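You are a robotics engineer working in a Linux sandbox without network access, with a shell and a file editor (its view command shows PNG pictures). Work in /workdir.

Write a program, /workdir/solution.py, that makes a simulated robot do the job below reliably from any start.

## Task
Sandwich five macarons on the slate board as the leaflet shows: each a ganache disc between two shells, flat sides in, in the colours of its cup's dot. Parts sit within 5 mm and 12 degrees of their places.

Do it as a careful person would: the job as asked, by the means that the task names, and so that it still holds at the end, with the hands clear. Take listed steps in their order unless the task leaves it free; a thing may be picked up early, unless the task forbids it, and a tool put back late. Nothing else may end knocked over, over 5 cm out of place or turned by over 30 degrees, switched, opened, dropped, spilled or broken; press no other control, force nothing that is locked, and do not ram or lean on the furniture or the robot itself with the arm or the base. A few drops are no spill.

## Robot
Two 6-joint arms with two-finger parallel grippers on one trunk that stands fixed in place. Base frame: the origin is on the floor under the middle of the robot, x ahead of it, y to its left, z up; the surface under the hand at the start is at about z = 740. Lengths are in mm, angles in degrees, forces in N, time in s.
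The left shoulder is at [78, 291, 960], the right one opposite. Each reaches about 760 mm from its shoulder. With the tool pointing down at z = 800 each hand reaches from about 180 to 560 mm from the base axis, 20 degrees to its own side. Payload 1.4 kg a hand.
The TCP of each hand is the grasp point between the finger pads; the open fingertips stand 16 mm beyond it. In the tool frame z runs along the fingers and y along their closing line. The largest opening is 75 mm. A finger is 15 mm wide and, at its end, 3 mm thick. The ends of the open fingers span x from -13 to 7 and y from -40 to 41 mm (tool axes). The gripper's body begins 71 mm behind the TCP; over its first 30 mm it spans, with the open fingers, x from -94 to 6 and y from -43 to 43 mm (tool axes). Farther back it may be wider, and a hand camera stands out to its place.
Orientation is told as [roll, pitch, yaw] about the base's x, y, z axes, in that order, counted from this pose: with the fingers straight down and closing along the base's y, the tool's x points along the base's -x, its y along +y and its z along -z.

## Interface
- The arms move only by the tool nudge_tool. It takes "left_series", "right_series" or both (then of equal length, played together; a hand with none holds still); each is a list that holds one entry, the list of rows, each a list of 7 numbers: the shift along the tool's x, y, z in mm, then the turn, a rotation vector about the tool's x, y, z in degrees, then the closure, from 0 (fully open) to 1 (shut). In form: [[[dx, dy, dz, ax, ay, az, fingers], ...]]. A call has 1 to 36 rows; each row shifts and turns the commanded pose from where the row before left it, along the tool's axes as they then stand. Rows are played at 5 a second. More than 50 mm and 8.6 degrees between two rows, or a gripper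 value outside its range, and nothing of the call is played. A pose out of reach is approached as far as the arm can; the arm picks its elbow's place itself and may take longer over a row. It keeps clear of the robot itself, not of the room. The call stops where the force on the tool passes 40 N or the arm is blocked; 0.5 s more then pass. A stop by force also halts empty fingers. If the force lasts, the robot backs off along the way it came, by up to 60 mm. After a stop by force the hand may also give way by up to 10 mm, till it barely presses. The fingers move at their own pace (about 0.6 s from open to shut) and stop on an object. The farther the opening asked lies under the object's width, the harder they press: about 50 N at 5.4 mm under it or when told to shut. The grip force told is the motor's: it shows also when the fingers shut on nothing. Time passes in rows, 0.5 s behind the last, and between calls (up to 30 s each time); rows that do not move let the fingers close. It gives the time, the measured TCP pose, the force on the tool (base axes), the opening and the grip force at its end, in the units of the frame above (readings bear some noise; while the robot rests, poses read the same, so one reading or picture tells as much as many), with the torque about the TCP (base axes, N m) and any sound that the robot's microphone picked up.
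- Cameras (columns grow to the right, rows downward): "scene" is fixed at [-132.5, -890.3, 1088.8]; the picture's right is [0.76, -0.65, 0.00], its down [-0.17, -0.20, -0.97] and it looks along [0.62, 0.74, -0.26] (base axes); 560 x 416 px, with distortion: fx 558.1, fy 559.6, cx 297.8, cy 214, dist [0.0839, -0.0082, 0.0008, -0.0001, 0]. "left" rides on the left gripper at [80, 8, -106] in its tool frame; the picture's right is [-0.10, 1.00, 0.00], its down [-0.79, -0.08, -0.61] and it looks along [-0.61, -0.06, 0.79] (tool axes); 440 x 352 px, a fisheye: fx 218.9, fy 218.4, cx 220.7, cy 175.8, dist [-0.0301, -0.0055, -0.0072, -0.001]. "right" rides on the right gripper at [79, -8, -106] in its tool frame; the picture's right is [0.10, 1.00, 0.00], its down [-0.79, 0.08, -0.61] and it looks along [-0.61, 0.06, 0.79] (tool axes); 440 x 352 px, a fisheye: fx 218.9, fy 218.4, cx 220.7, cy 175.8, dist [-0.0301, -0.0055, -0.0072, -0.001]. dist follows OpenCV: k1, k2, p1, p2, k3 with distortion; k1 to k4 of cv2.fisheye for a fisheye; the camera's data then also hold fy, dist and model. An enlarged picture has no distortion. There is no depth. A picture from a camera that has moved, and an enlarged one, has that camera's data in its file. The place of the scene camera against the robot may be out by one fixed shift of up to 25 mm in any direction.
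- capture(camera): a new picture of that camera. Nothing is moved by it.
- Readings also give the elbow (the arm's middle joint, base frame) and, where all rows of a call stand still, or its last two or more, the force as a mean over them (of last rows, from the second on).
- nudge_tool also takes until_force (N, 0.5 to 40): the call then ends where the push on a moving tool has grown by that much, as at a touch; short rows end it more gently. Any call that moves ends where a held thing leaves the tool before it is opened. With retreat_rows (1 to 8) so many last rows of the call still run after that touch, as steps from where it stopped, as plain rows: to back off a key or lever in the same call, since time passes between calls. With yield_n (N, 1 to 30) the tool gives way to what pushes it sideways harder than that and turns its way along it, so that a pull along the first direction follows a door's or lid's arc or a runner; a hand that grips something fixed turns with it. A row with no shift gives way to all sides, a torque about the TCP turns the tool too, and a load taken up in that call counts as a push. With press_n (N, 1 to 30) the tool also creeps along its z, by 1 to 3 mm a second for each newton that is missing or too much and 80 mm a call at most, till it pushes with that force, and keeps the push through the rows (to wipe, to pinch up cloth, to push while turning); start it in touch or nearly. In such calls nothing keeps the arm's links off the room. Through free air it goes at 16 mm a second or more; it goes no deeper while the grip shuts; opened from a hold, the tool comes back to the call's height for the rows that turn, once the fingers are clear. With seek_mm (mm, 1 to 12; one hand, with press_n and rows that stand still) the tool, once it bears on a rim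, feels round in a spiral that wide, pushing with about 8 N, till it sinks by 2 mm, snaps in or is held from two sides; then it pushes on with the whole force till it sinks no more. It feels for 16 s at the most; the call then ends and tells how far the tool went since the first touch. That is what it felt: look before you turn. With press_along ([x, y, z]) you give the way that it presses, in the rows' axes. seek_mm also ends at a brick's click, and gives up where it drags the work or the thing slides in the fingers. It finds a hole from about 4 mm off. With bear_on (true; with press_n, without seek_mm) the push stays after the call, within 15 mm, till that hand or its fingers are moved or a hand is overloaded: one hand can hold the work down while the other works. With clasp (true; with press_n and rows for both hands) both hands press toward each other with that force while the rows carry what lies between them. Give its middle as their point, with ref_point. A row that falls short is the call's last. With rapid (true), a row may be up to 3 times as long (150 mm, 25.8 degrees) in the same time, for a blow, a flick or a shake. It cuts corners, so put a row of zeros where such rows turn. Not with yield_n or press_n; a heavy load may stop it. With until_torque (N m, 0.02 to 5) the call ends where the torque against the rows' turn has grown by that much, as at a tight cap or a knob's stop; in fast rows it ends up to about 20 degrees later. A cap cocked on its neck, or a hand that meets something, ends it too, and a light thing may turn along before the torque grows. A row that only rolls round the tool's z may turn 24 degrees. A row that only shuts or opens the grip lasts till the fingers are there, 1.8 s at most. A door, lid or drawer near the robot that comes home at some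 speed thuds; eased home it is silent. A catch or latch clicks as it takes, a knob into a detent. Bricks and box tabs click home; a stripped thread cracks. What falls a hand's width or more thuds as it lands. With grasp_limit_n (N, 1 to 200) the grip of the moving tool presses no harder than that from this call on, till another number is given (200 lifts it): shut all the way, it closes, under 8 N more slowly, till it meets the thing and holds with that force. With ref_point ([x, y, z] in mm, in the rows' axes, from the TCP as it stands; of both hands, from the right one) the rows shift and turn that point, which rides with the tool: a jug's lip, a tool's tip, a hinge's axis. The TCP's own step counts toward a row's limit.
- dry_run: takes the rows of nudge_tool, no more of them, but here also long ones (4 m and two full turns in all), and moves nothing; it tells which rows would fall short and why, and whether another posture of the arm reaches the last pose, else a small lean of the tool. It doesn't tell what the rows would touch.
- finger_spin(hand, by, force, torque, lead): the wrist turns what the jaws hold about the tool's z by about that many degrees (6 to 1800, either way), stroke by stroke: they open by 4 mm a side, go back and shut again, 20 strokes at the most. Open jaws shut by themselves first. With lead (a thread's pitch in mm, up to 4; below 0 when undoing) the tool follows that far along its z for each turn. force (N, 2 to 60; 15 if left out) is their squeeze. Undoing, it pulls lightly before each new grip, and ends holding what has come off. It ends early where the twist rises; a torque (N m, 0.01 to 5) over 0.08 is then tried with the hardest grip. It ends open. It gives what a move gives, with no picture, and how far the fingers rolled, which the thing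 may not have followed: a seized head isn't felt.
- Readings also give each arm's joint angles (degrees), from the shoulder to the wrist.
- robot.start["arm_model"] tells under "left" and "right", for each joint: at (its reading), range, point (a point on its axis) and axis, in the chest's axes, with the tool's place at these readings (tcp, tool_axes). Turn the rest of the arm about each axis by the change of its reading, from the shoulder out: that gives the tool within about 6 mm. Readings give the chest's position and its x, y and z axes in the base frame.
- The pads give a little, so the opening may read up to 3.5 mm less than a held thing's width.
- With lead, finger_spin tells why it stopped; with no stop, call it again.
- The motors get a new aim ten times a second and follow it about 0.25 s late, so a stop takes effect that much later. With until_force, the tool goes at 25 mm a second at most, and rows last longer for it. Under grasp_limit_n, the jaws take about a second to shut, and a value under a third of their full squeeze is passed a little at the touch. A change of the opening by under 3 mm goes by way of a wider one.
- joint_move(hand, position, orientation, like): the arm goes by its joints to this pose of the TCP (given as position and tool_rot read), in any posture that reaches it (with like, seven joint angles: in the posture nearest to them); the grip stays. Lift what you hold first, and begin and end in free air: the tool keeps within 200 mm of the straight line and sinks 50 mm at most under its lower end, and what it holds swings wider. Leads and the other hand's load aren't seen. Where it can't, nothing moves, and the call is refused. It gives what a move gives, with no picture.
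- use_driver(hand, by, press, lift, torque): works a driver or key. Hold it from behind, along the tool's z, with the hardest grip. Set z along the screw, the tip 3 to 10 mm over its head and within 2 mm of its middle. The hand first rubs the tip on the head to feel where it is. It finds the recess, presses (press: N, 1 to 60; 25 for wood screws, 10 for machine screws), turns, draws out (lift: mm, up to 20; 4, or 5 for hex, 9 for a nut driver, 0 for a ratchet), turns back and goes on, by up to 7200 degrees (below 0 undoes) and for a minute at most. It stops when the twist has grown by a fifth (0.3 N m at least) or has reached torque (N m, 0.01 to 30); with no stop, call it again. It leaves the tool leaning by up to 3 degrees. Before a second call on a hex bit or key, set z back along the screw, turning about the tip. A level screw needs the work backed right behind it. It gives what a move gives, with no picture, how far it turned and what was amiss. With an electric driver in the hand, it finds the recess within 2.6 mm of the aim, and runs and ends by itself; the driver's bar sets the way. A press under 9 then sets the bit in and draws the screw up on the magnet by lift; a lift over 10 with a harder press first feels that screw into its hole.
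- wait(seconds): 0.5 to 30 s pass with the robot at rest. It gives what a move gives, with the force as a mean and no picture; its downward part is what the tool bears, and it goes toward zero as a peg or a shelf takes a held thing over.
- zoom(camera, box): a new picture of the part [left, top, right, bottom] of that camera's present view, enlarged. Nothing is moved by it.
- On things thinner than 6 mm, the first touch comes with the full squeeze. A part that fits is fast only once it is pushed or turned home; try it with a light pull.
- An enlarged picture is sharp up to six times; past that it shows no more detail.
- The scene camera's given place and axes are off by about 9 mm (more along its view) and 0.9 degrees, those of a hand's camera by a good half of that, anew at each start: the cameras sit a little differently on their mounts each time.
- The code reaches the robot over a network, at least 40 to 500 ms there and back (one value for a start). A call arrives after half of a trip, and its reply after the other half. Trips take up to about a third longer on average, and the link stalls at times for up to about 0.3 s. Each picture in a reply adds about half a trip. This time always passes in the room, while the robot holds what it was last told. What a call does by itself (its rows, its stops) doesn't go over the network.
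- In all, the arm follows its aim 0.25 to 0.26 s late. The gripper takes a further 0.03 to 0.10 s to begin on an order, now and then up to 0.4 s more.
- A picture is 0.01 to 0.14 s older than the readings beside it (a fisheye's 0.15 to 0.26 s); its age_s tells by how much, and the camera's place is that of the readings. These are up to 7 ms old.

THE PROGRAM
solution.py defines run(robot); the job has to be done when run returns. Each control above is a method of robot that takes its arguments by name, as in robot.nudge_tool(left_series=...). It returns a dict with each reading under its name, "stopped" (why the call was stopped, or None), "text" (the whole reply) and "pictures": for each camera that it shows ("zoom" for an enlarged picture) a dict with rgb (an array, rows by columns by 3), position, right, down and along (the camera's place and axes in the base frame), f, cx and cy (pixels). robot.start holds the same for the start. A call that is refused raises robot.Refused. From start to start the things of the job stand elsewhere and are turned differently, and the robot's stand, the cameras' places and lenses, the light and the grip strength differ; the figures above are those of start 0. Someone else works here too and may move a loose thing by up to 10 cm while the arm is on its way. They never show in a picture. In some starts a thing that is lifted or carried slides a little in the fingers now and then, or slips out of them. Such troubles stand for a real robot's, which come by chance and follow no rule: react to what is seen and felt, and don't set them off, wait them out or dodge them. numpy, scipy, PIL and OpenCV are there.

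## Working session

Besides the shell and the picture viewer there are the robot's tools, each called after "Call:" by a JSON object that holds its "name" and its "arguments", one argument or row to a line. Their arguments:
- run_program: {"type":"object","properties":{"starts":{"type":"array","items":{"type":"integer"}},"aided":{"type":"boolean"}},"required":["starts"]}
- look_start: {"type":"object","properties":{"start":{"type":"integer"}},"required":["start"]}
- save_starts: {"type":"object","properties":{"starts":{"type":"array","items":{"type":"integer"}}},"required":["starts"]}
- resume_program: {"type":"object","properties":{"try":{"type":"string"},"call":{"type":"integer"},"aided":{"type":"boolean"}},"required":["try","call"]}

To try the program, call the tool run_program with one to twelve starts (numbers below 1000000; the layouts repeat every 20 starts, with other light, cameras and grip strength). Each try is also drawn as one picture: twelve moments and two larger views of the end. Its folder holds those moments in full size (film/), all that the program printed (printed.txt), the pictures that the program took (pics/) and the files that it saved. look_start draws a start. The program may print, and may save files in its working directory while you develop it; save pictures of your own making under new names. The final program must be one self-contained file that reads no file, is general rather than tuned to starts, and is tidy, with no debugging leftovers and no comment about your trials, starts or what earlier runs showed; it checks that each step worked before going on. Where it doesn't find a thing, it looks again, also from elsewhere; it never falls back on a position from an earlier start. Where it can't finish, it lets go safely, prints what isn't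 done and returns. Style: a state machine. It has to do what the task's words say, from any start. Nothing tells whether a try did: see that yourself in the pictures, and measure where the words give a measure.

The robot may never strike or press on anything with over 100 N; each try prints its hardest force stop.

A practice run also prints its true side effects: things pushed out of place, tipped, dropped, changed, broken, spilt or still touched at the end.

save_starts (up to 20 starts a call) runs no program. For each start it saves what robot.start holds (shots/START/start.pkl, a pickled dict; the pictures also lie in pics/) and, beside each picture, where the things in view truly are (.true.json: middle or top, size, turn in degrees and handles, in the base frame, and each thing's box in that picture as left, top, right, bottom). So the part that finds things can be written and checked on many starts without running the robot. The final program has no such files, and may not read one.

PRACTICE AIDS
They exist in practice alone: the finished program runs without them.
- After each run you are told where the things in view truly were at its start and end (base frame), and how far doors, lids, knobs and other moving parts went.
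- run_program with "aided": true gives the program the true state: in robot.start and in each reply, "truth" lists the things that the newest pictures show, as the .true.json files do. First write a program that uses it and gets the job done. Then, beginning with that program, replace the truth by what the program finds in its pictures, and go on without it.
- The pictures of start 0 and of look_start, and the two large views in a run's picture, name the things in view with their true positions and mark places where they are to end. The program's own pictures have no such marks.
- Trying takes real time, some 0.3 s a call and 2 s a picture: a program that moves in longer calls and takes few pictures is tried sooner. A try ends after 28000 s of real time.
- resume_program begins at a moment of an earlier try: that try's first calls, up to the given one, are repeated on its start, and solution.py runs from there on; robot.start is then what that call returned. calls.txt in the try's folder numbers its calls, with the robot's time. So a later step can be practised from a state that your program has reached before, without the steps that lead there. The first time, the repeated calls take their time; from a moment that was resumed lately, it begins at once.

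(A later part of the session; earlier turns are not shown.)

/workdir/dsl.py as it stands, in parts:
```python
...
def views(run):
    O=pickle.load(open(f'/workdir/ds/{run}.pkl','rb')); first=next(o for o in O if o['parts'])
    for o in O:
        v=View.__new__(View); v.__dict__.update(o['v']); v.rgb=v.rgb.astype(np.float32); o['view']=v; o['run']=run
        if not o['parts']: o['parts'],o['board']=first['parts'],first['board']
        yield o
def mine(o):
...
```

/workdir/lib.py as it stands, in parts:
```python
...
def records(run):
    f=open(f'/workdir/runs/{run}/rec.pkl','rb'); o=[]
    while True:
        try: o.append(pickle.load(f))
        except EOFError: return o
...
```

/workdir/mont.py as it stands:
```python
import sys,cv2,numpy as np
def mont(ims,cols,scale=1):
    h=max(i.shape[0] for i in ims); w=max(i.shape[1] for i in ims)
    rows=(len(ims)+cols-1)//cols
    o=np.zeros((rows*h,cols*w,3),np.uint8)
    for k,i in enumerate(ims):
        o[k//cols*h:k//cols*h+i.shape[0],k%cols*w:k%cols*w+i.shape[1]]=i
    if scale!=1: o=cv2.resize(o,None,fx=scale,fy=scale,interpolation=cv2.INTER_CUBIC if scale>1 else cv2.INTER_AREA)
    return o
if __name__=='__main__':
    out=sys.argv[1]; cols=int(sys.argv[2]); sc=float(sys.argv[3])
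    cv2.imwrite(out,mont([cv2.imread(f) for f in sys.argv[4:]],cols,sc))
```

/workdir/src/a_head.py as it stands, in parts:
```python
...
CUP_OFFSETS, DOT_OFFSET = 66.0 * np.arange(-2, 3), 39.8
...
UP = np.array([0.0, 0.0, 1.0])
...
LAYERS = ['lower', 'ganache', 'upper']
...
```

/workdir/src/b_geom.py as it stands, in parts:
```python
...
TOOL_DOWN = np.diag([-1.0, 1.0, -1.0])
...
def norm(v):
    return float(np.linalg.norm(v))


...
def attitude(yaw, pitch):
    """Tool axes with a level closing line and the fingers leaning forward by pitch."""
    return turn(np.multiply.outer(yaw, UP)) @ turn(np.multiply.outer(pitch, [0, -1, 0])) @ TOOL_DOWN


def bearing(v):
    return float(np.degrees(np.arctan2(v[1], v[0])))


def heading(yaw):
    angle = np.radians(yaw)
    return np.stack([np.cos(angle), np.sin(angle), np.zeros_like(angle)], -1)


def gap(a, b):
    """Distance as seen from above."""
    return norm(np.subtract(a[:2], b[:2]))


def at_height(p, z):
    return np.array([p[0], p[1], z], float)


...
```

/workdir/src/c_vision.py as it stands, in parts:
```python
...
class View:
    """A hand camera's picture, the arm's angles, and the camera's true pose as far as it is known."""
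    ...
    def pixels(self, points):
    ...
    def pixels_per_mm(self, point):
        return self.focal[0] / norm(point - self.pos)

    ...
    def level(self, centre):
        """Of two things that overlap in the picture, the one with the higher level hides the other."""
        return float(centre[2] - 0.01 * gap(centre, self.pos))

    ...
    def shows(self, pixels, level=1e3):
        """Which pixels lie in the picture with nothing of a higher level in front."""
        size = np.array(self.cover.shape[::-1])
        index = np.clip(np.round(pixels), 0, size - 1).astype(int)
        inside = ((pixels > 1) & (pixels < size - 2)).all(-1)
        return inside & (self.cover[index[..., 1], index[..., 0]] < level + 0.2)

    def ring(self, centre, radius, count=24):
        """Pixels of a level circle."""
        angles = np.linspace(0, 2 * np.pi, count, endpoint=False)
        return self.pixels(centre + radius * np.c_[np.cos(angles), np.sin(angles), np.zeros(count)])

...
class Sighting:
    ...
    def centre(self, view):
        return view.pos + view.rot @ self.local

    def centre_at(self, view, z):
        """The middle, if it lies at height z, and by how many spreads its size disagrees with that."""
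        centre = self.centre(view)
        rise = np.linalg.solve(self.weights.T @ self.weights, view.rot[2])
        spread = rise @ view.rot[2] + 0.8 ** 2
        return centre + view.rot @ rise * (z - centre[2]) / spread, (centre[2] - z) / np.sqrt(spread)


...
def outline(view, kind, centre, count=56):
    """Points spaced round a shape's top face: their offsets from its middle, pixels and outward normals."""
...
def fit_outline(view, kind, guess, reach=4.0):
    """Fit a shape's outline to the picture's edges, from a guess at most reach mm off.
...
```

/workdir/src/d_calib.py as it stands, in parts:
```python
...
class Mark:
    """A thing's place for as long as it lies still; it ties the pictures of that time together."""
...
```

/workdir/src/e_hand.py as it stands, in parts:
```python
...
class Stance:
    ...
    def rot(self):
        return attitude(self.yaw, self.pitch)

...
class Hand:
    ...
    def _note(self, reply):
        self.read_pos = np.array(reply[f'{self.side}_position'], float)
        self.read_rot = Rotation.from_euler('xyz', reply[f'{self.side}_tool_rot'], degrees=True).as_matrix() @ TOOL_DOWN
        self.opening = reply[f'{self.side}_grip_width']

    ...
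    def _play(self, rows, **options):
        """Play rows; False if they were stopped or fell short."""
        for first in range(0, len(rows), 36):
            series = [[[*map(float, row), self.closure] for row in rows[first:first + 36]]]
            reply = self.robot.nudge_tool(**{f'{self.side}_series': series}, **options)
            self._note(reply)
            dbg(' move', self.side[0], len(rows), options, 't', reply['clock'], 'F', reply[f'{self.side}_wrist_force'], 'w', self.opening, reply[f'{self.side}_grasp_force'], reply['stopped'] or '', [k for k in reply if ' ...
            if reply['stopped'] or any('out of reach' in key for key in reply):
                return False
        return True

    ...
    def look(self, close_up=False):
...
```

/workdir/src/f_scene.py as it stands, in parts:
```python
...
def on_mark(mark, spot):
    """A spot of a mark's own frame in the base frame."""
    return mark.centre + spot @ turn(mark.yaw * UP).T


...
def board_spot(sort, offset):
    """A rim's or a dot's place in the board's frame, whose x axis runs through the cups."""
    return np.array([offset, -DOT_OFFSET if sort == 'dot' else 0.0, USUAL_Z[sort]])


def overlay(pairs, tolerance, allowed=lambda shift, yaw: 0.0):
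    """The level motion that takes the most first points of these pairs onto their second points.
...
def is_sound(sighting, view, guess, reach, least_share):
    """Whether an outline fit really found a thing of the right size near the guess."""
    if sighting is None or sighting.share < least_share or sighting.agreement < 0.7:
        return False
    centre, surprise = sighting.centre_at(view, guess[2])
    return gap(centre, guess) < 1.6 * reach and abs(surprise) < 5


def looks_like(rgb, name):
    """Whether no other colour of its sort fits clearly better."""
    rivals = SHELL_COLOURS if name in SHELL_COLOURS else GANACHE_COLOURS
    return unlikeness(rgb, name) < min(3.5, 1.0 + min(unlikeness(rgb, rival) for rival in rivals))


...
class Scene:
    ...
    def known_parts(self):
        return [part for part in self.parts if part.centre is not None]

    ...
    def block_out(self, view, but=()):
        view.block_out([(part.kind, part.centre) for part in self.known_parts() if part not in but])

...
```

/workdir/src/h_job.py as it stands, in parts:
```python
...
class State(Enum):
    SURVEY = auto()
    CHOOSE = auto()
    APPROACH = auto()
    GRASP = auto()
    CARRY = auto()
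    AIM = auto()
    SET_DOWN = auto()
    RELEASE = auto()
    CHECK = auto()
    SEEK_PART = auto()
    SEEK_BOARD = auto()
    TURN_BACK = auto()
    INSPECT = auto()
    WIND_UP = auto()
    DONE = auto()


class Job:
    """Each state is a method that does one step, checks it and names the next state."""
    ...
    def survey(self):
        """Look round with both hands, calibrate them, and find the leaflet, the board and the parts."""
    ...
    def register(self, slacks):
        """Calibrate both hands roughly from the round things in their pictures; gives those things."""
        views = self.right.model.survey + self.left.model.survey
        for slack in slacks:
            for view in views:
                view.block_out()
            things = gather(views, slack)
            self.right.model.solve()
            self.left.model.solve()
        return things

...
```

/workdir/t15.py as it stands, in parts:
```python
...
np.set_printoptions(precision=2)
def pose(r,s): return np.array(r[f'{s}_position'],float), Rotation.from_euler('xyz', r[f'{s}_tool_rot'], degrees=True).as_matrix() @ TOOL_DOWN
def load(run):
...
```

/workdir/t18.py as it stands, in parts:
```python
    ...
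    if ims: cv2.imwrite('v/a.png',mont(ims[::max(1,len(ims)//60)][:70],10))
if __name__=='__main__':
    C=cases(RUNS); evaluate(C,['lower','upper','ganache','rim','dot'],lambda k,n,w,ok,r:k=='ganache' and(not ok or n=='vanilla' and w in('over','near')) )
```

```bash
cd /workdir && cat > t25.py <<'E'
from dsl import *
np.set_printoptions(precision=1)
for run in sys.argv[1:]:
    print(run); line=''
    for o in views(run):
        if o['target'] is None: continue
        k,n,c,_=o['parts'][o['target']]; tip,rot=o['pose']
        if o['caller']=='check' and line: print(line); line=''
        if o['grip'] is None or o['caller'] not in('aim','set_down'): continue
        T=[t for t in mine(o) if t[1]==n]
        if not T: continue
        c=min(T,key=lambda t:norm(t[2]-tip))[2]
        R=attitude(bearing(np.cross(rot[:,1],UP)),0.); g=(c-tip)@R*[-1,1,-1]; g0=(rot@o['grip'])@R*[-1,1,-1]
        if not line: line='%3d %s %s%s p%2d'%(o['n'],o['side'][0],n[:3],k[0],np.degrees(np.arccos(-rot[2,2])))+' g0 %4.1f %4.1f |'%(g0[0],g0[2])
        line+=' %s(%4.1f %4.1f tip%.1f w%.1f)'%(o['caller'][0],g[0],g[2],tip[2],o['view'].opening) if line.count('(')<3 else ''
E
python3 t25.py 012_start6 012_start8 012_start13 012_start0 012_start15; grep -n -m1 -A42 "APPROACH purple lower" runs/012_start6/log.txt | grep -v " pic" | cut -c1-150
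```

```text
012_start6
 50 l blul p15 g0  2.5  0.4 | a( 1.7  1.2 tip806.8 w39.8) a( 1.9  1.0 tip769.0 w39.8) s( 2.9  2.0 tip759.0 w39.8)
 69 l purl p15 g0  5.7  2.1 | a( 3.9  3.1 tip807.9 w40.0) a( 5.4  3.6 tip765.4 w40.0) s( 5.4  4.5 tip758.5 w40.0)
108 l purl p14 g0  1.0 -4.6 | a( 0.8  0.7 tip806.3 w40.0) a(-1.3 -1.5 tip770.5 w40.0) s( 1.2  1.5 tip760.5 w40.0)
131 r yell p15 g0  2.6  1.4 | a( 2.8  1.0 tip804.0 w39.4) a( 2.7  2.5 tip768.5 w39.4) s( 3.3  2.2 tip759.8 w39.4)
151 l brol p24 g0  1.8  1.6 | a( 1.7  3.1 tip806.9 w39.1) a( 2.5  3.3 tip766.7 w39.1) s( 2.2  4.1 tip758.9 w39.1)
200 l grel p15 g0  0.8  0.1 | a( 0.1  0.1 tip803.9 w38.9) a( 1.0 -0.1 tip762.1 w38.9) s( 1.4 -0.5 tip749.5 w38.9)
220 r grel p15 g0  4.8  3.0 | a( 6.1  3.6 tip808.4 w39.4) a( 6.5  2.9 tip766.1 w39.4) s( 6.6  3.5 tip759.5 w39.4)
240 r chog p15 g0  2.7  2.2 | a( 2.5  1.9 tip807.1 w37.1) a( 3.8  3.6 tip775.4 w37.1) s( 4.4  2.6 tip765.4 w37.1)
012_start8
 50 l purl p14 g0  2.3  1.1 | a( 2.9  3.2 tip801.8 w38.8) a( 1.5  1.4 tip764.6 w38.8) s( 3.1  3.1 tip758.9 w38.8)
 74 l grel p14 g0  3.4  1.8 | a( 1.8  2.8 tip803.2 w38.8) a( 1.8  2.0 tip767.0 w38.8) s( 3.0  3.4 tip758.6 w38.8)
 99 r grel p15 g0  1.9  0.7 | a(-0.6  2.1 tip805.9 w39.7) a(-0.9  2.7 tip766.3 w39.7) s(-0.4  3.5 tip759.5 w39.7)
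118 r yell p15 g0  4.1  3.1 | a( 3.2  3.9 tip806.1 w38.8) a( 4.3  4.4 tip766.6 w38.8) s( 2.9  3.7 tip760.3 w38.8)
186 r blul p14 g0  2.0 -0.1 | a( 0.5  0.5 tip804.5 w39.1) a( 1.9 -0.1 tip769.1 w39.1) s( 0.8  0.6 tip760.4 w39.1)
206 l brol p24 g0  2.2  1.8 | a( 0.3  2.7 tip803.3 w39.4) a( 1.7  4.4 tip767.6 w39.4) s( 2.5  5.8 tip758.2 w39.4)
012_start13
 50 l grel p14 g0  1.8  0.2 | a( 2.3  0.7 tip805.3 w39.2) a( 1.7  1.2 tip769.8 w39.2) s( 2.1  1.9 tip759.1 w39.2)
 74 l purl p14 g0  2.5  0.6 | a( 0.9  1.7 tip804.3 w40.0) a( 1.9  2.3 tip767.7 w40.0) s( 1.0  1.8 tip759.2 w40.0)
 93 l brol p20 g0  1.8 -0.1 | a(-1.9  0.1 tip806.9 w39.6) a( 2.2  2.3 tip768.7 w39.6) s( 0.1  1.7 tip759.3 w39.6)
112 r blul p19 g0  3.3  0.2 | a( 3.2  0.5 tip813.5 w39.2) a( 3.3  1.8 tip768.2 w39.2) s( 2.3  0.8 tip760.2 w39.2)
132 l yell p 5 g0  5.6  1.0 | a( 6.4  0.0 tip802.0 w39.6) a( 5.4  1.9 tip767.1 w39.6) s( 4.9  2.3 tip759.7 w39.6)
163 r chog p14 g0  3.9  2.5 | a( 3.9  3.0 tip802.0 w37.4) a( 3.1  3.3 tip776.7 w37.4) s( 2.8  2.5 tip765.5 w37.4)
181 r mang p14 g0  2.3  1.4 | a( 2.4  2.2 tip806.8 w37.0) a( 3.4  2.6 tip777.4 w37.0) s( 2.4  2.0 tip766.0 w37.0)
200 r vang p15 g0  1.6  1.2 | a( 2.1  0.6 tip805.4 w36.6) a( 2.3  0.1 tip774.9 w36.6) s( 2.4  0.8 tip767.2 w36.6)
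219 r carg p14 g0  3.0  2.3 | a( 1.5  2.9 tip807.1 w36.6) a( 3.0  2.4 tip776.6 w36.6) s( 2.7  2.3 tip765.7 w36.6)
012_start0
 50 l grel p20 g0  2.8  0.6 | a( 0.0  1.7 tip805.3 w39.2) a( 0.2  2.4 tip770.6 w39.2) s( 0.0  3.4 tip758.6 w39.2)
 70 r yell p15 g0  4.0  0.9 | a( 3.8  1.2 tip807.8 w40.0) a( 4.2  2.5 tip766.5 w40.0) s( 3.3  3.3 tip758.7 w40.0)
 90 r blul p14 g0  1.1  1.0 | a( 0.9  1.6 tip808.4 w40.0) a(-0.1  2.3 tip766.7 w40.0) s(-0.5  1.6 tip760.4 w40.0)
107 r purl p19 g0  4.8  0.6 | a( 4.4  2.4 tip806.6 w39.2) a( 4.6  4.3 tip765.7 w39.2) s( 4.7  2.8 tip760.2 w39.2)
132 l brol p29 g0  1.3  0.3 | a( 0.2 -0.6 tip806.6 w40.0) a( 0.8  1.8 tip759.2 w40.0) s( 1.0  0.2 tip748.8 w40.0)
012_start15
 92 r yell p14 g0  5.4  2.6 | a( 6.8  4.4 tip805.6 w39.2) a( 6.2  3.7 tip767.3 w39.2) s( 6.6  6.8 tip757.2 w39.2)
165 r blul p15 g0  6.7  1.5 | a( 7.3  2.8 tip804.2 w39.5) a( 5.2  1.4 tip766.6 w39.5) s( 5.6  2.6 tip758.4 w39.5)
190 r purl p25 g0  3.9  2.1 | a( 3.6  2.1 tip807.9 w39.8) a( 4.4  4.4 tip766.6 w39.8) s( 3.5  3.5 tip759.5 w39.8)
133:== APPROACH purple lower shell
134- move l 16 {} t 97.0 F [-2.4, 1.0, 1.0] w 53.6 0.0  
135-   to [454.6  95.8 805. ] 3 15 miss [0.6 0.  0.9]
137-  obs ['grel 1.0', 'purl 1.0', 'brol 0.6', 'greu -0.6', 'puru -0.6'] 5 drift [-0.2 -0.8  0.1] z [-0.6 -0.8 -2.2  0.8  0.4]
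138- move l 5 {} t 99.1 F [-0.8, 0.2, 0.7] w 53.6 0.0  
139-   to [454.7  95.8 758.8] 3 15 miss [ 0.3 -1.   1. ]
141-  obs ['grel 1.0', 'purl 1.0', 'brol 0.6', 'greu -0.6', 'puru -0.6'] 5 drift [-0.2 -0.7  0.2] z [-0.7 -0.3 -0.7 -0.5 -1.3]
142-== GRASP purple lower shell
143- move l 3 {'until_force': 12} t 100.7 F [0.8, -0.4, 0.2] w 53.6 0.0  
144-   to [454.4  95.8 752.2] 3 15 miss [-0.3 -0.5 -0.8]
145- move l 2 {'until_force': 12} t 101.8 F [-2.9, 1.9, 0.4] w 53.6 0.0  
146-   to [454.4  95.8 749.2] 3 15 miss [-0.1 -0.1 -0.6]
147- move l 2 {'grasp_limit_n': 10} t 103.9 F [2.0, -1.8, 2.7] w 40.0 11.3  
148-== CARRY purple lower shell
149- move l 5 {} t 105.6 F [0.0, -0.2, -1.8] w 40.0 10.7  
150-   to [452.5  97.2 805. ] 3 14 miss [ 0.2 -0.8  0.2]
151- move l 14 {} t 109.1 F [-2.1, 3.5, -0.4] w 40.0 11.5  
152-   to [ 289.7 -158.8  805. ] -63 15 miss [ 2.9 -0.8  2.9]
153-== AIM purple lower shell
155-  obs ['carg -0.4', 'rasg 0.1'] 8 drift [-0.   0.1 -0. ] z [ 1.4 -0.3 -0.4  0.2 -0.7 -0.7 -0.7 -0.1]
156-  board 6 of 6 [ 0. -0. -0.] [0.1 0.  0.1]
157-  held [-6.1 -0.  -0.5] miss [ 0.4  0.3 -1.7] 0.66 0.95 0
158- move l 5 {} t 111.2 F [-0.6, -0.7, 1.1] w 40.0 11.0  
159-   to [ 289.9 -159.4  766.2] -63 15 miss [ 0.4 -0.6 -0.8]
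161-  obs [] 8 drift [ 0.9  1.1 -0.1] z [ 0.1  2.2  0.8  0.6 -0.6 -0.4 -1.  -0.7]
162-  board 8 of 8 [-0.1  0.1 -0. ] [0.3 0.4 0.2]
163-  held [-6.3  0.2 -1.2] miss [ 0.2  0.2 -0.4] 0.64 0.92 0
164-== SET_DOWN purple lower shell
165- move l 3 {'until_force': 12} t 112.9 F [-1.9, 2.9, 2.2] w 40.0 10.9  
166-   to [ 289.7 -159.5  759.1] -63 15 miss [-0.6  0.3  0.7]
167- move l 2 {'until_force': 12} t 114.1 F [-1.6, 3.8, 6.8] w 40.0 11.4  
168-   to [ 289.7 -159.5  756.1] -63 15 miss [-0.3  0.5  2.7]
169- move l 2 {'until_force': 12} t 115.2 F [1.5, 0.5, 12.5] w 40.0 11.1  
170-   to [ 289.7 -159.5  755.1] -63 15 miss [-0.8  0.4  3.6]
172-  obs [] 8 drift [0.8 0.7 0.7] z [-0.2  1.6  0.5  0.4 -0.9 -0.9 -1.2 -0.7]
173-  board 8 of 8 [-0.1  0.1 -0.1] [0.3 0.3 0.2]
174-  held [-6.3  0.4 -1.3] miss [ 0.4  0.  -0.5] 0.62 0.90 0
175-  rests [ 0.8 -2.6  1.1] by grip [-0.2 -0.1  3.5] True
```

```bash
cd /workdir && cat > t26.py <<'E'
from lib import *
np.set_printoptions(precision=1)
def story(run,pat,kinds=('AIM','SET_DOWN','CHECK','RELEASE')):
    R=records(run); st=None
    for l in open(f'runs/{run}/log.txt'):
        if l.startswith('=='): st=l.split(); continue
        if st is None or pat not in ' '.join(st[2:]) or st[1] not in kinds: continue
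        if l.startswith(' pic'):
            n=int(l.split()[1]); T=R[n][2]['truth']; B=[t for t in T if 'slate' in t['name']]
            if not B: continue
            M=Mark(at_height(B[0]['centre'],0),B[0]['yaw']); me=min((t for t in T if t['name'].startswith(st[2])),key=lambda t:gap(t['centre'],M.centre),default=None)
            if me: print(st[1],n,[(t['name'][:5],t['centre'],t['tilt']) for t in T if t['size'][0]<50 and gap(t['centre'],me['centre'])<25])
        elif st[1]!='AIM' and not l.startswith(('  obs','  board')): print('   ',l.rstrip()[:120].replace("{'until_force': 12}",''))
story(sys.argv[1],sys.argv[2])
E
python3 t26.py 012_start8 "vanilla" | head -22; python3 t26.py 012_start8 "blue upper" | sed -n 20,48p
```

```text
AIM 310 [('purpl', [323.0, -140.0, 760.0], 175), ('vanil', [324.0, -141.0, 807.0], 0)]
AIM 312 [('purpl', [323.0, -140.0, 760.0], 175), ('vanil', [323.0, -142.0, 778.0], 0)]
     move r 3  t 382.4 F [-0.8, -0.6, 0.4] w 36.9 10.9
       to [ 327.3 -143.6  768.7] 30 15 miss [-0.1 -0.2  0.9]
     move r 2  t 383.4 F [-0.3, 0.1, 5.7] w 36.9 10.7
       to [ 327.3 -143.6  765.7] 30 15 miss [-0.9  0.   0.9]
     move r 2  t 384.7 F [-0.9, -0.4, 5.8] w 36.9 10.9 stopped in row 2 (right hand): the force on the to
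       to [ 327.3 -143.6  764.7] 30 15 miss [-0.1 -0.2  1.4]
SET_DOWN 316 [('purpl', [325.0, -143.0, 759.0], 179), ('vanil', [326.0, -142.0, 768.0], 1)]
      held [-2.2 -0.1 -1.7] miss [ 1.   0.2 -2.8] 0.54 0.71 0
      rests [ 0.9 -0.1  0.6] by grip [ 0.7 -0.5  0.1] True
     move r 2 {'grasp_limit_n': 10} t 386.1 F [-1.1, -1.1, 1.2] w 46.8 0.1
     move r 4 {} t 387.4 F [-0.5, 1.0, -2.1] w 46.8 0.1
       to [ 328.2 -144.   805. ] 30 15 miss [-0.6 -0.6 -0.1]
CHECK 319 [('purpl', [325.0, -144.0, 759.0], 179), ('vanil', [326.0, -138.0, 769.0], 1)]
      check [0.2 4.3 1.2] -0.28232485472186686 ('TRUE', (array([1.2, 4.6, 1. ]), 1))
AIM 330 [('purpl', [325.0, -144.0, 759.0], 180), ('vanil', [324.0, -141.0, 806.0], 0)]
AIM 332 [('purpl', [325.0, -144.0, 759.0], 180), ('vanil', [326.0, -143.0, 778.0], 0)]
     move r 3  t 401.6 F [-1.9, -0.8, 0.6] w 36.9 10.0
       to [ 326.7 -144.3  768.7] 30 15 miss [ 1.1 -0.3 -1. ]
     move r 2  t 402.6 F [-0.8, -0.7, 4.5] w 36.9 10.0
       to [ 326.7 -144.3  765.7] 30 15 miss [0.5 0.7 1.3]
     move r 2  t 518.4 F [-0.3, 0.1, 0.1] w 39.1 12.4
       to [ 367.5 -270.7  773.8] 5 15 miss [0.5 0.5 0.3]
SET_DOWN 431 [('blue ', [367.0, -268.0, 759.0], 179), ('raspb', [368.0, -269.0, 769.0], 1), ('blue ', [366.0, -267.0, 778.0], 1)]
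      held [-4.7  0.2 -1. ] miss [-1.5 -0.4  1.4] 0.59 0.77 0
      rests [ 1.3  1.4 -0.5] by grip [ 0.8  1.8 -0.8] True
     move r 2 {} t 519.6 F [0.2, 1.6, -1.5] w 39.1 12.3
       to [ 368.3 -268.9  781. ] 5 15 miss [-0.4 -1.4  0.4]
     move r 3  t 520.8 F [-0.9, -0.8, 0.7] w 39.1 11.2
       to [ 367.  -270.3  777.5] 5 15 miss [-1.6  1.   0.3]
     move r 2  t 521.8 F [0.5, 1.1, 0.2] w 39.1 11.8
       to [ 367.  -270.3  774.5] 5 15 miss [1.2 0.8 0.2]
     move r 3  t 523.0 F [-1.8, 0.4, 3.4] w 39.1 11.5
       to [ 367.  -270.3  773.5] 5 15 miss [1.3 0.6 0.3]
SET_DOWN 436 [('blue ', [367.0, -268.0, 759.0], 179), ('raspb', [368.0, -269.0, 768.0], 1), ('blue ', [367.0, -268.0, 778.0], 1)]
      held [-5.2 -0.2 -1.2] miss [-0.9  0.1  1.4] 0.62 0.81 0
      rests [ 1.4  0.8 -0.6] by grip [ 1.9  0.9 -1. ] True
     move r 2 {'grasp_limit_n': 10} t 524.4 F [-2.1, 0.4, 0.7] w 51.1 0.0
     move r 4 {} t 525.8 F [-1.1, -0.1, -1.3] w 51.1 0.0
       to [ 367.6 -270.1  805. ] 5 15 miss [ 0.8 -1.   0.8]
CHECK 439 [('blue ', [366.0, -268.0, 759.0], 179), ('raspb', [367.0, -271.0, 769.0], 1), ('blue ', [366.0, -271.0, 778.0], 1)]
      check [ 0.5 -2.5 -0.4] -1.0 ('TRUE', (array([-1.7, -3.6,  1. ]), 1))
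CHECK 445 [('blue ', [366.0, -268.0, 759.0], 179), ('raspb', [367.0, -271.0, 769.0], 1), ('blue ', [366.0, -271.0, 778.0], 1)]
      check [ 0.1 -2.4 -0.2] -1.0 ('TRUE', (array([-1.7, -3.6,  1. ]), 1))
```

```bash
cd /workdir && cat > t27.py <<'E'
from lib import *
np.set_printoptions(precision=1)
def pose(r,s): return np.array(r[f'{s}_position'],float), Rotation.from_euler('xyz', r[f'{s}_tool_rot'], degrees=True).as_matrix() @ TOOL_DOWN
tot=Counter()
for run in sys.argv[1:]:
    R=records(run); st=None; last=None
    for l in open(f'runs/{run}/log.txt'):
        if l.startswith('=='): st=l.split(); continue
        if not l.startswith(' pic'): continue
        n=int(l.split()[1]); side=l.split()[3]
        if st[1]=='SET_DOWN': last=n
        elif st[1]=='CHECK' and last:
            p,Rm=pose(R[last-1][2],side); p1,_=pose(R[last+1][2],side); p2,_=pose(R[last+2][2],side)
            k=st[3][0]; pick=lambda T:min((t for t in T if t['name'].startswith(st[2]) ),key=lambda t:gap(t['centre'],p)-0.1*t['centre'][2])
            a,b=pick(R[last][2]['truth']),pick(R[n][2]['truth']); y=Rm[:,1]; f=np.cross(y,UP); d=np.subtract(b['centre'],a['centre'])
            tot[k]+=1
            if norm(d[:2])>=1.9: tot[k,'bad']+=1; print(run[4:],n,side[0],st[2],k,'shift f %.1f y %.1f'%(d@f,d@y),'z',a['centre'][2],'dyaw',b['yaw']-a['yaw'],'hand on opening',(p1-p)@np.c_[f,y,UP],'rise',(p2-p1)@np.c_[f,y,UP],'F',R[last-1][2][side+'_wrist_force'],R[last+1][2][side+'_wrist_force'],'w',R[last+1][2][side+'_grip_width'])
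            last=None
print(tot)
E
python3 t27.py 012_start0 012_start6 012_start8 012_start13 012_start3 012_start15
```

```text
start8 319 r vanilla g shift f 2.1 y 3.4 z 768.0 dyaw 2.0 hand on opening [ 0.  -0.1 -0.1] rise [-0.7 -0.3 39.6] F [-0.9, -0.4, 5.8] [-1.1, -1.1, 1.2] w 46.8
start8 439 r blue u shift f -1.4 y -2.9 z 778.0 dyaw 1.0 hand on opening [-1.  -0.5 -1.6] rise [ 0.6 -0.6 34.1] F [-1.8, 0.4, 3.4] [-2.1, 0.4, 0.7] w 51.1
start3 64 l blue l shift f 0.8 y 3.5 z 763.0 dyaw 1.0 hand on opening [0.2 2.7 0. ] rise [-3.2 -0.9 39.3] F [1.3, -0.8, 12.0] [-2.1, 3.5, 8.4] w 50.9
start3 93 r blue l shift f -3.3 y -1.4 z 764.0 dyaw 18.0 hand on opening [-0.4 -3.   0.6] rise [-14.4  -0.2  35.8] F [-0.7, 0.4, 11.6] [1.1, 0.7, 11.6] w 51.0
start15 114 r yellow l shift f 7.6 y 0.8 z 764.0 dyaw -6.0 hand on opening [ 0.4  1.1 -2.4] rise [-0.8 -1.1 47.3] F [-2.3, -1.5, 11.6] [0.4, -1.6, 7.2] w 51.0
Counter({'l': 35, 'u': 25, 'g': 23, ('l', 'bad'): 3, ('g', 'bad'): 1, ('u', 'bad'): 1})
```

```bash
cd /workdir && cat > pics.py <<'E'
from lib import *
def picno(run,state,pat):
    st=None; o=[]
    for l in open(f'runs/{run}/log.txt'):
        if l.startswith('=='): st=l.split()
        elif l.startswith(' pic') and st[1]==state and pat in ' '.join(st[2:]): o.append(int(l.split()[1]))
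    return o
def image(R,n): return list(R[n][2]['pictures'].values())[0]['rgb']
if __name__=='__main__':
    ims=[]; C={}
    for a in sys.argv[1:]:
        run,state,pat,i=a.split(':'); run=run.replace('_','_start'); R=C.setdefault(run,None) or records(run); C[run]=R
        n=picno(run,state,pat)[int(i)]; im=image(R,n)[...,::-1].copy(); print(a,n,im.shape)
        im=cv2.resize(im,(440,352),interpolation=cv2.INTER_AREA); cv2.putText(im,f'{a} {n}',(3,14),0,.45,(0,255,255),1); ims.append(im)
    while len(ims)%3: ims.append(0*ims[0])
    cv2.imwrite('v/a.png',np.vstack([np.hstack(ims[i:i+3]) for i in range(0,len(ims),3)]))
E
python3 pics.py 012_0:CHECK:caramel:0 012_6:APPROACH:vanilla:0 012_15:APPROACH:green:0 012_15:APPROACH:brown:0 "012_6:CHECK:yellow upper:1" "012_3:APPROACH:yellow:2" "012_0:CHECK:purple upper:1" "012_8:CHECK:yellow:0" "012_15:AIM:green:0"
```

```text
012_0:CHECK:caramel:0 237 (440, 440, 3)
012_6:APPROACH:vanilla:0 270 (440, 440, 3)
012_15:APPROACH:green:0 225 (440, 440, 3)
012_15:APPROACH:brown:0 274 (440, 440, 3)
012_6:CHECK:yellow upper:1 538 (440, 440, 3)
012_3:APPROACH:yellow:2 146 (440, 440, 3)
012_0:CHECK:purple upper:1 489 (440, 440, 3)
012_8:CHECK:yellow:0 136 (440, 440, 3)
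012_15:AIM:green:0 257 (440, 440, 3)
```

View /workdir/v/a.png

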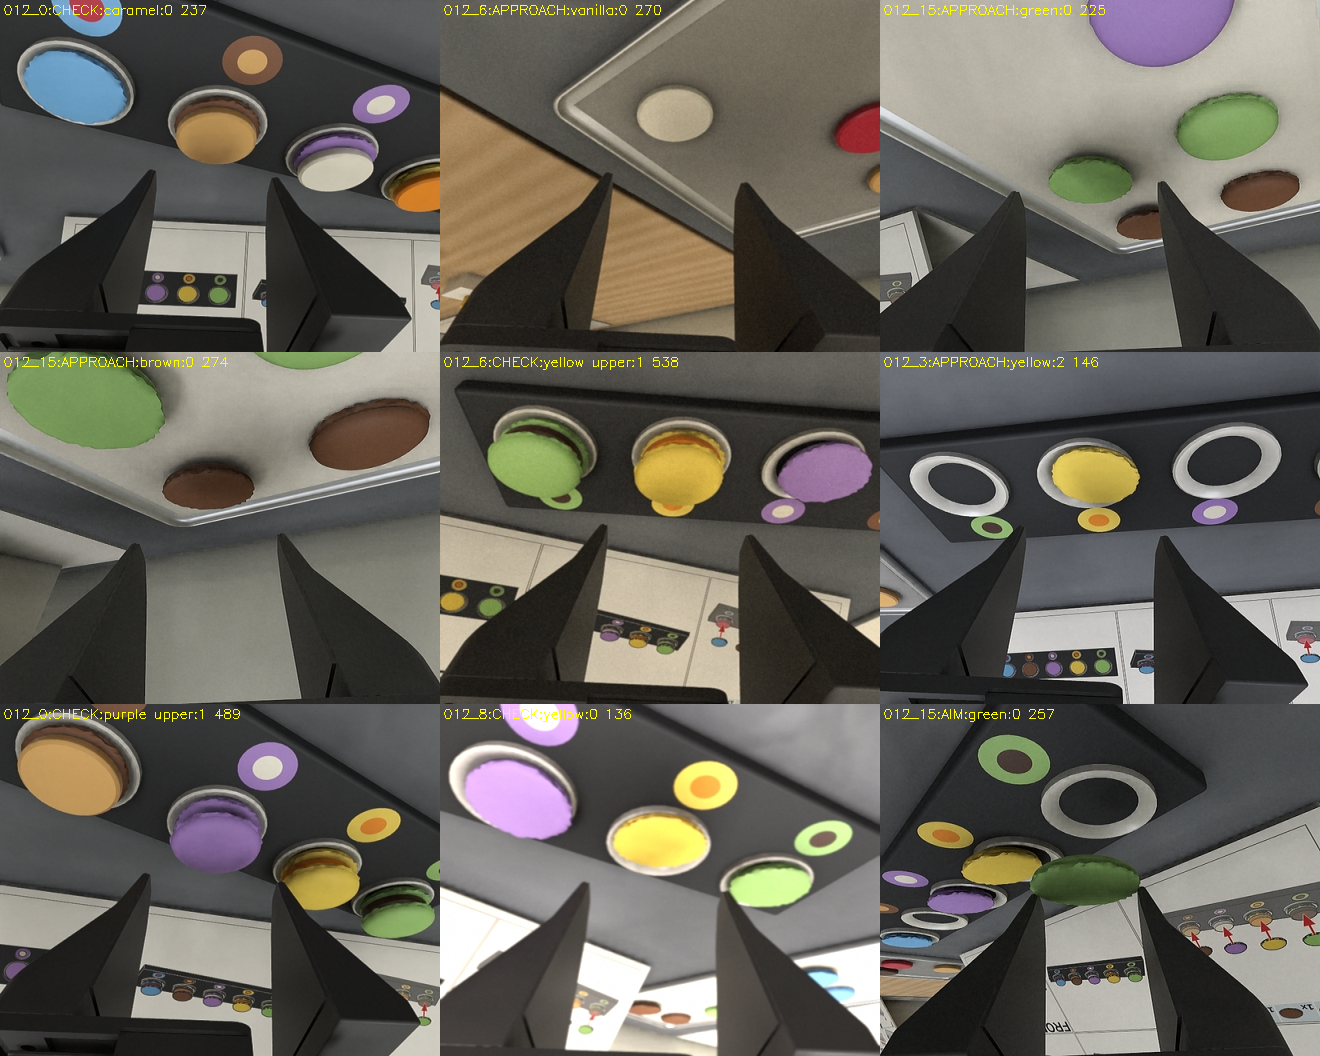

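```bash
cd /workdir && cat > ds2.py <<'E'
# dataset from an aided run: survey replayed, then every picture with the truth mapped into my frame
from lib import *
import lib
class Replay:
    class Refused(Exception): pass
    def __init__(s,R): s.R=R; s.start=R[0][2]; s.n=0
    def __getattr__(s,name):
        def call(**kw):
            s.n+=1; assert s.R[s.n][0]==name,(s.n,name,s.R[s.n][0]); return s.R[s.n][2]
        return call
def things_of(T,known):
    for t in T:
        if t['size'][0]<50:
            k='ganache' if 'ganache' in t['name'] else 'lower' if t['tilt']>90 else 'upper'
            c=np.array(t['centre'],float); c[2]+={759:.4,760:-.3,778:-.3,768:.3,769:-.3}.get(c[2],0)
            known[k,t['name'].split()[0]]=(c,min(t['tilt'],180-t['tilt']))
        elif 'slate' in t['name']: known['board']=Mark(at_height(t['centre'],0),t['yaw'])
    B=known['board']
    return [(*k,*v) for k,v in known.items() if k!='board']+[(s,s,on_mark(B,board_spot(s,o)+[0,13.5,0]),0) for s in('rim','dot') for o in CUP_OFFSETS]
for run in sys.argv[1:]:
    R=records(run); rob=Replay(R); job=Job(rob)
    while job.survey() is State.SURVEY: pass
    known={}
    for r in R[:rob.n+1]:
        if r[2].get('truth'):
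            try: T=things_of(r[2]['truth'],known)
            except KeyError: pass
    P=[(c,p.centre) for k,n,c,_ in T for p in job.scene.known_parts() if p.name==n and gap(c,p.centre)<60]
    M=overlay(P,6)[0]; out=[]; st=None; n0=rob.n
    for l in open(f'runs/{run}/log.txt'):
        if l.startswith('=='): st=l.split()
        if not l.startswith(' pic') or (n:=int(l.split()[1]))<=n0: continue
        h=getattr(job,l.split()[3]); h._note(next(R[i][2] for i in range(n,0,-1) if R[i][0]=='nudge_tool')); rob.n=n-1
        v=h.look(l.split()[2]=='zoom'); T=[(k,nm,on_mark(M,c),t) for k,nm,c,t in things_of(R[n][2]['truth'],known)]
        for reach in(7,4):
            v.block_out([(k,c) for k,_,c,_ in T if k in LAYERS]); res=[]
            for k,nm,c,t in T:
                if c[2]<751 or k not in LAYERS:
                    s=fit_outline(v,k,c,reach)
                    if is_sound(s,v,c,reach,.5): res.append((s.centre_at(v,c[2])[0]-c,v.pixels_per_mm(c)**2))
            if res: T=[(k,nm,c+np.average([r[0] for r in res],0,[r[1] for r in res])*[1,1,0],t) for k,nm,c,t in T]
        out.append(dict(n=n,run=run,state=st[1],target=tuple(st[2:4]),side=h.side,pose=h.pose(),T=T,refs=len(res),v=dict(v.__dict__,rgb=v.rgb.astype(np.uint8),sightings=[],cover=None)))
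    pickle.dump(out,open(f'ds/{run}.pkl','wb')); print(run,len(out))
E
export OMP_NUM_THREADS=1 OPENBLAS_NUM_THREADS=1; (python3 ds2.py 012_start0 012_start6 012_start8 > /tmp/r1.txt 2>&1 & python3 ds2.py 012_start13 012_start3 012_start15 > /tmp/r2.txt 2>&1; wait); tail -n 5 /tmp/r1.txt /tmp/r2.txt
cat > ev.py <<'E'
from lib import *
import glob,os
def load(pat='012*'):
    for f in sorted(glob.glob(f'/workdir/ds/{pat}.pkl')):
        last=None
        for o in pickle.load(open(f,'rb')):
            v=View.__new__(View); v.__dict__.update(o['v']); o['view']=v
            if last is not None and o['state'] in('APPROACH','SEEK_PART') and any(norm(v.pos-p)<6 for p in last): continue
            last=(last or [])+[v.pos]; v.rgb=v.rgb.astype(np.float32); yield o
def crop(v,c,size=120,r=32):
    p=v.pixels(c); s=size/2/(r*v.pixels_per_mm(c))
    M=np.array([[-s,0,size/2+s*p[0]],[0,-s,size/2+s*p[1]]])
    return cv2.warpAffine(v.rgb[...,::-1].astype(np.uint8),M,(size,size),flags=cv2.INTER_CUBIC),lambda q:q@M[:,:2].T+M[:,2]
def label(im,t,y=10): cv2.putText(im,t,(2,y),0,.36,(255,255,255),2); cv2.putText(im,t,(2,y),0,.36,(0,0,0),1)
def sheet(ims,cols=10,name='v/a.png'):
    while len(ims)%cols: ims.append(0*ims[0])
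    cv2.imwrite(name,np.vstack([np.hstack(ims[i:i+cols]) for i in range(0,len(ims),cols)]))
def cases(pat='012*'):
    for o in load(pat):
        v=o['view']; tip=o['pose'][0]
        if v.fisheye is not None: continue
        v.block_out([(k,c) for k,_,c,_ in o['T'] if k in LAYERS])
        for k,n,c,t in o['T']:
            if k not in LAYERS or v.shows(v.ring(c,20),v.level(c)).mean()<.6 or gap(c,tip)>85: continue
            held=o['state'] in('AIM','SET_DOWN') and norm(c-tip)<11 and o['target'][0]==n
            if not held and any(gap(c,d)<15 and 3<d[2]-c[2]<22 and kk in LAYERS for kk,_,d,_ in o['T']): continue
            yield o,v,k,n,c,t,('held' if held and o['state']=='AIM' else 'rest' if held else 'tray' if c[2]<752 else 'stack')
if __name__=='__main__':
    rng=np.random.default_rng(0); S={}; ims=[]
    for o,v,k,n,c,t,w in cases(sys.argv[2] if len(sys.argv)>2 else '012*'):
        g=c+np.r_[rng.normal(0,1.3,2),0]; s=fit_outline(v,k,g,5); el=np.degrees(np.arctan2(v.pos[2]-c[2],gap(v.pos,c)))
        why='none' if s is None else ('' if s.share>.33 and s.agreement>.65 else 'agr') if w in('held','rest') else 'agr' if s.agreement<LEAST_AGREEMENT else 'snd' if not is_sound(s,v,g,5,.45) else 'col' if not looks_like(s.colour,n) else ''
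        key=(w,k if k!='ganache' else n,'' if el>28 else 'graze'); e=None
        if not why:
            f=heading(bearing(c-v.pos)); e=s.centre_at(v,c[2])[0]-c; e=np.array([e@f,e@np.cross(UP,f),s.centre(v)[2]-c[2]])
        S.setdefault(key,[]).append((why,e))
        if (why or norm(e[:2])>2.5) and sys.argv[1:] and any(a in ' '.join(key) for a in sys.argv[1].split(',')):
            im,f=crop(v,c,160)
            if s: [cv2.circle(im,tuple(int(a) for a in p),0,(255,0,255),1) for p in f(outline(v,k,s.centre(v))[1])]
            label(im,'%s:%d %s t%d e%d'%(o['run'][9:],o['n'],why or 'off%.1f'%norm(e[:2]),t,el)); label(im,'%s %s '%(w,k[0])+('%.2f %.2f z%.1f'%(s.share,s.agreement,s.centre(v)[2]-c[2]) if s else ''),155); ims.append(im)
    for key in sorted(S):
        E=np.array([e for w,e in S[key] if not w]).reshape(-1,3)
        print(' '.join(key).ljust(22),len(S[key]),dict(Counter(w for w,e in S[key] if w)),*((E.mean(0).round(1),E.std(0).round(1)) if len(E) else ()))
    if ims: print(len(ims)); sheet(ims[::len(ims)//48+1],8)
E
sed -i 's/sighting.agreement < 0.7:/sighting.agreement < LEAST_AGREEMENT:/' src/f_scene.py; sed -i 's/^WHITE_LEVELS = .*/&\nLEAST_AGREEMENT = 0.7/' src/a_head.py; time python3 ev.py " "
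```

```text
==> /tmp/r1.txt <==
012_start0 213
012_start6 219
012_start8 137

==> /tmp/r2.txt <==
012_start13 136
012_start3 172
012_start15 132
held caramel           8 {'agr': 5} [ 0.9 -0.3 -1.2] [0.2 0.5 0.4]
held chocolate         10 {} [ 0.3  0.1 -1.4] [0.7 0.5 0.7]
held lower             70 {'agr': 2} [-0.1 -0.1 -0.8] [1.2 0.7 1.5]
held lower graze       2 {} [0.  1.3 0.4] [0.1 0.2 0.5]
held mango             6 {'agr': 1} [ 0.3 -0.2 -1. ] [0.9 0.4 0.5]
held raspberry         10 {} [ 0.9  0.  -1.5] [0.9 0.6 0.8]
held upper             52 {} [-0.1 -0.2 -1.2] [1.2 0.7 1. ]
held vanilla           12 {'agr': 3} [-0.2  0.2  1. ] [1.2 0.4 1.4]
rest caramel           4 {'agr': 4}
rest chocolate         5 {} [ 0.4 -0.  -1.1] [0.8 0.3 0.9]
rest lower             53 {'agr': 3} [ 0.1 -0.  -1.4] [1.2 0.9 1.5]
rest lower graze       2 {} [-0.3  2.4  0.4] [0.5 0.2 1.1]
rest mango             3 {} [-0.4 -0.1  0.2] [0.6 0.2 1.2]
rest raspberry         5 {} [ 1.1  0.3 -1.9] [0.6 0.7 0.8]
rest upper             33 {'agr': 3} [ 0.3 -0.2 -1. ] [0.8 0.6 1. ]
rest vanilla           8 {'agr': 2} [-1.3 -0.3  1.9] [1.5 0.4 1.8]
stack caramel          44 {'agr': 41, 'snd': 1} [-1.6 -0.4  3.3] [0.6 0.4 2.9]
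stack chocolate        26 {'agr': 1} [ 0.1 -0.5 -0.7] [1.  0.6 0.9]
stack lower            290 {'agr': 116} [ 0.8  0.1 -1.1] [1.1 0.8 2.2]
stack lower graze      14 {'agr': 6, 'snd': 3} [ 1.4  0.  -0.1] [4.5 1.9 0.1]
stack mango            17 {'agr': 5, 'none': 1} [ 0.1 -0.5  1.1] [0.6 0.6 1.4]
stack raspberry        12 {} [ 0.7  0.1 -0. ] [1.  0.9 0.8]
stack upper            77 {'agr': 11} [ 0.1 -0.3  0.4] [0.7 0.6 1.1]
stack vanilla          28 {'agr': 1} [-0.  -0.2  0.2] [0.5 0.7 2.6]
tray caramel           11 {} [ 0.1 -0.2 -0.6] [0.5 0.3 1.4]
tray chocolate         13 {} [ 0.1  0.  -1.3] [0.3 0.3 1.6]
tray lower             106 {'none': 2, 'agr': 2} [ 0.1  0.1 -0.2] [0.5 0.3 1. ]
tray lower graze       3 {'none': 1} [ 1.2 -0.1  0.8] [1.4 0.3 0.3]
tray mango             14 {'col': 1} [-0.1  0.1 -0.5] [0.5 0.2 1.1]
tray raspberry         25 {} [ 0.2  0.  -1.4] [0.4 0.3 1.3]
tray upper             165 {'none': 2, 'agr': 1} [-0.2  0.   0.8] [0.5 0.4 1.4]
tray upper graze       1 {} [0.2 0.3 0.9] [0. 0. 0.]
tray vanilla           22 {'none': 2} [-0.5 -0.1  1.1] [0.4 0.4 1.8]
252
real	0m10.929s
user	0m10.229s
sys	0m0.535s
```

```bash
cd /workdir && python3 ev.py "caramel,vanilla,mango,stack upper,tray" > /dev/null; cp v/a.png v/b.png; python3 ev.py "lower" | tail -1
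```

```text
160
```

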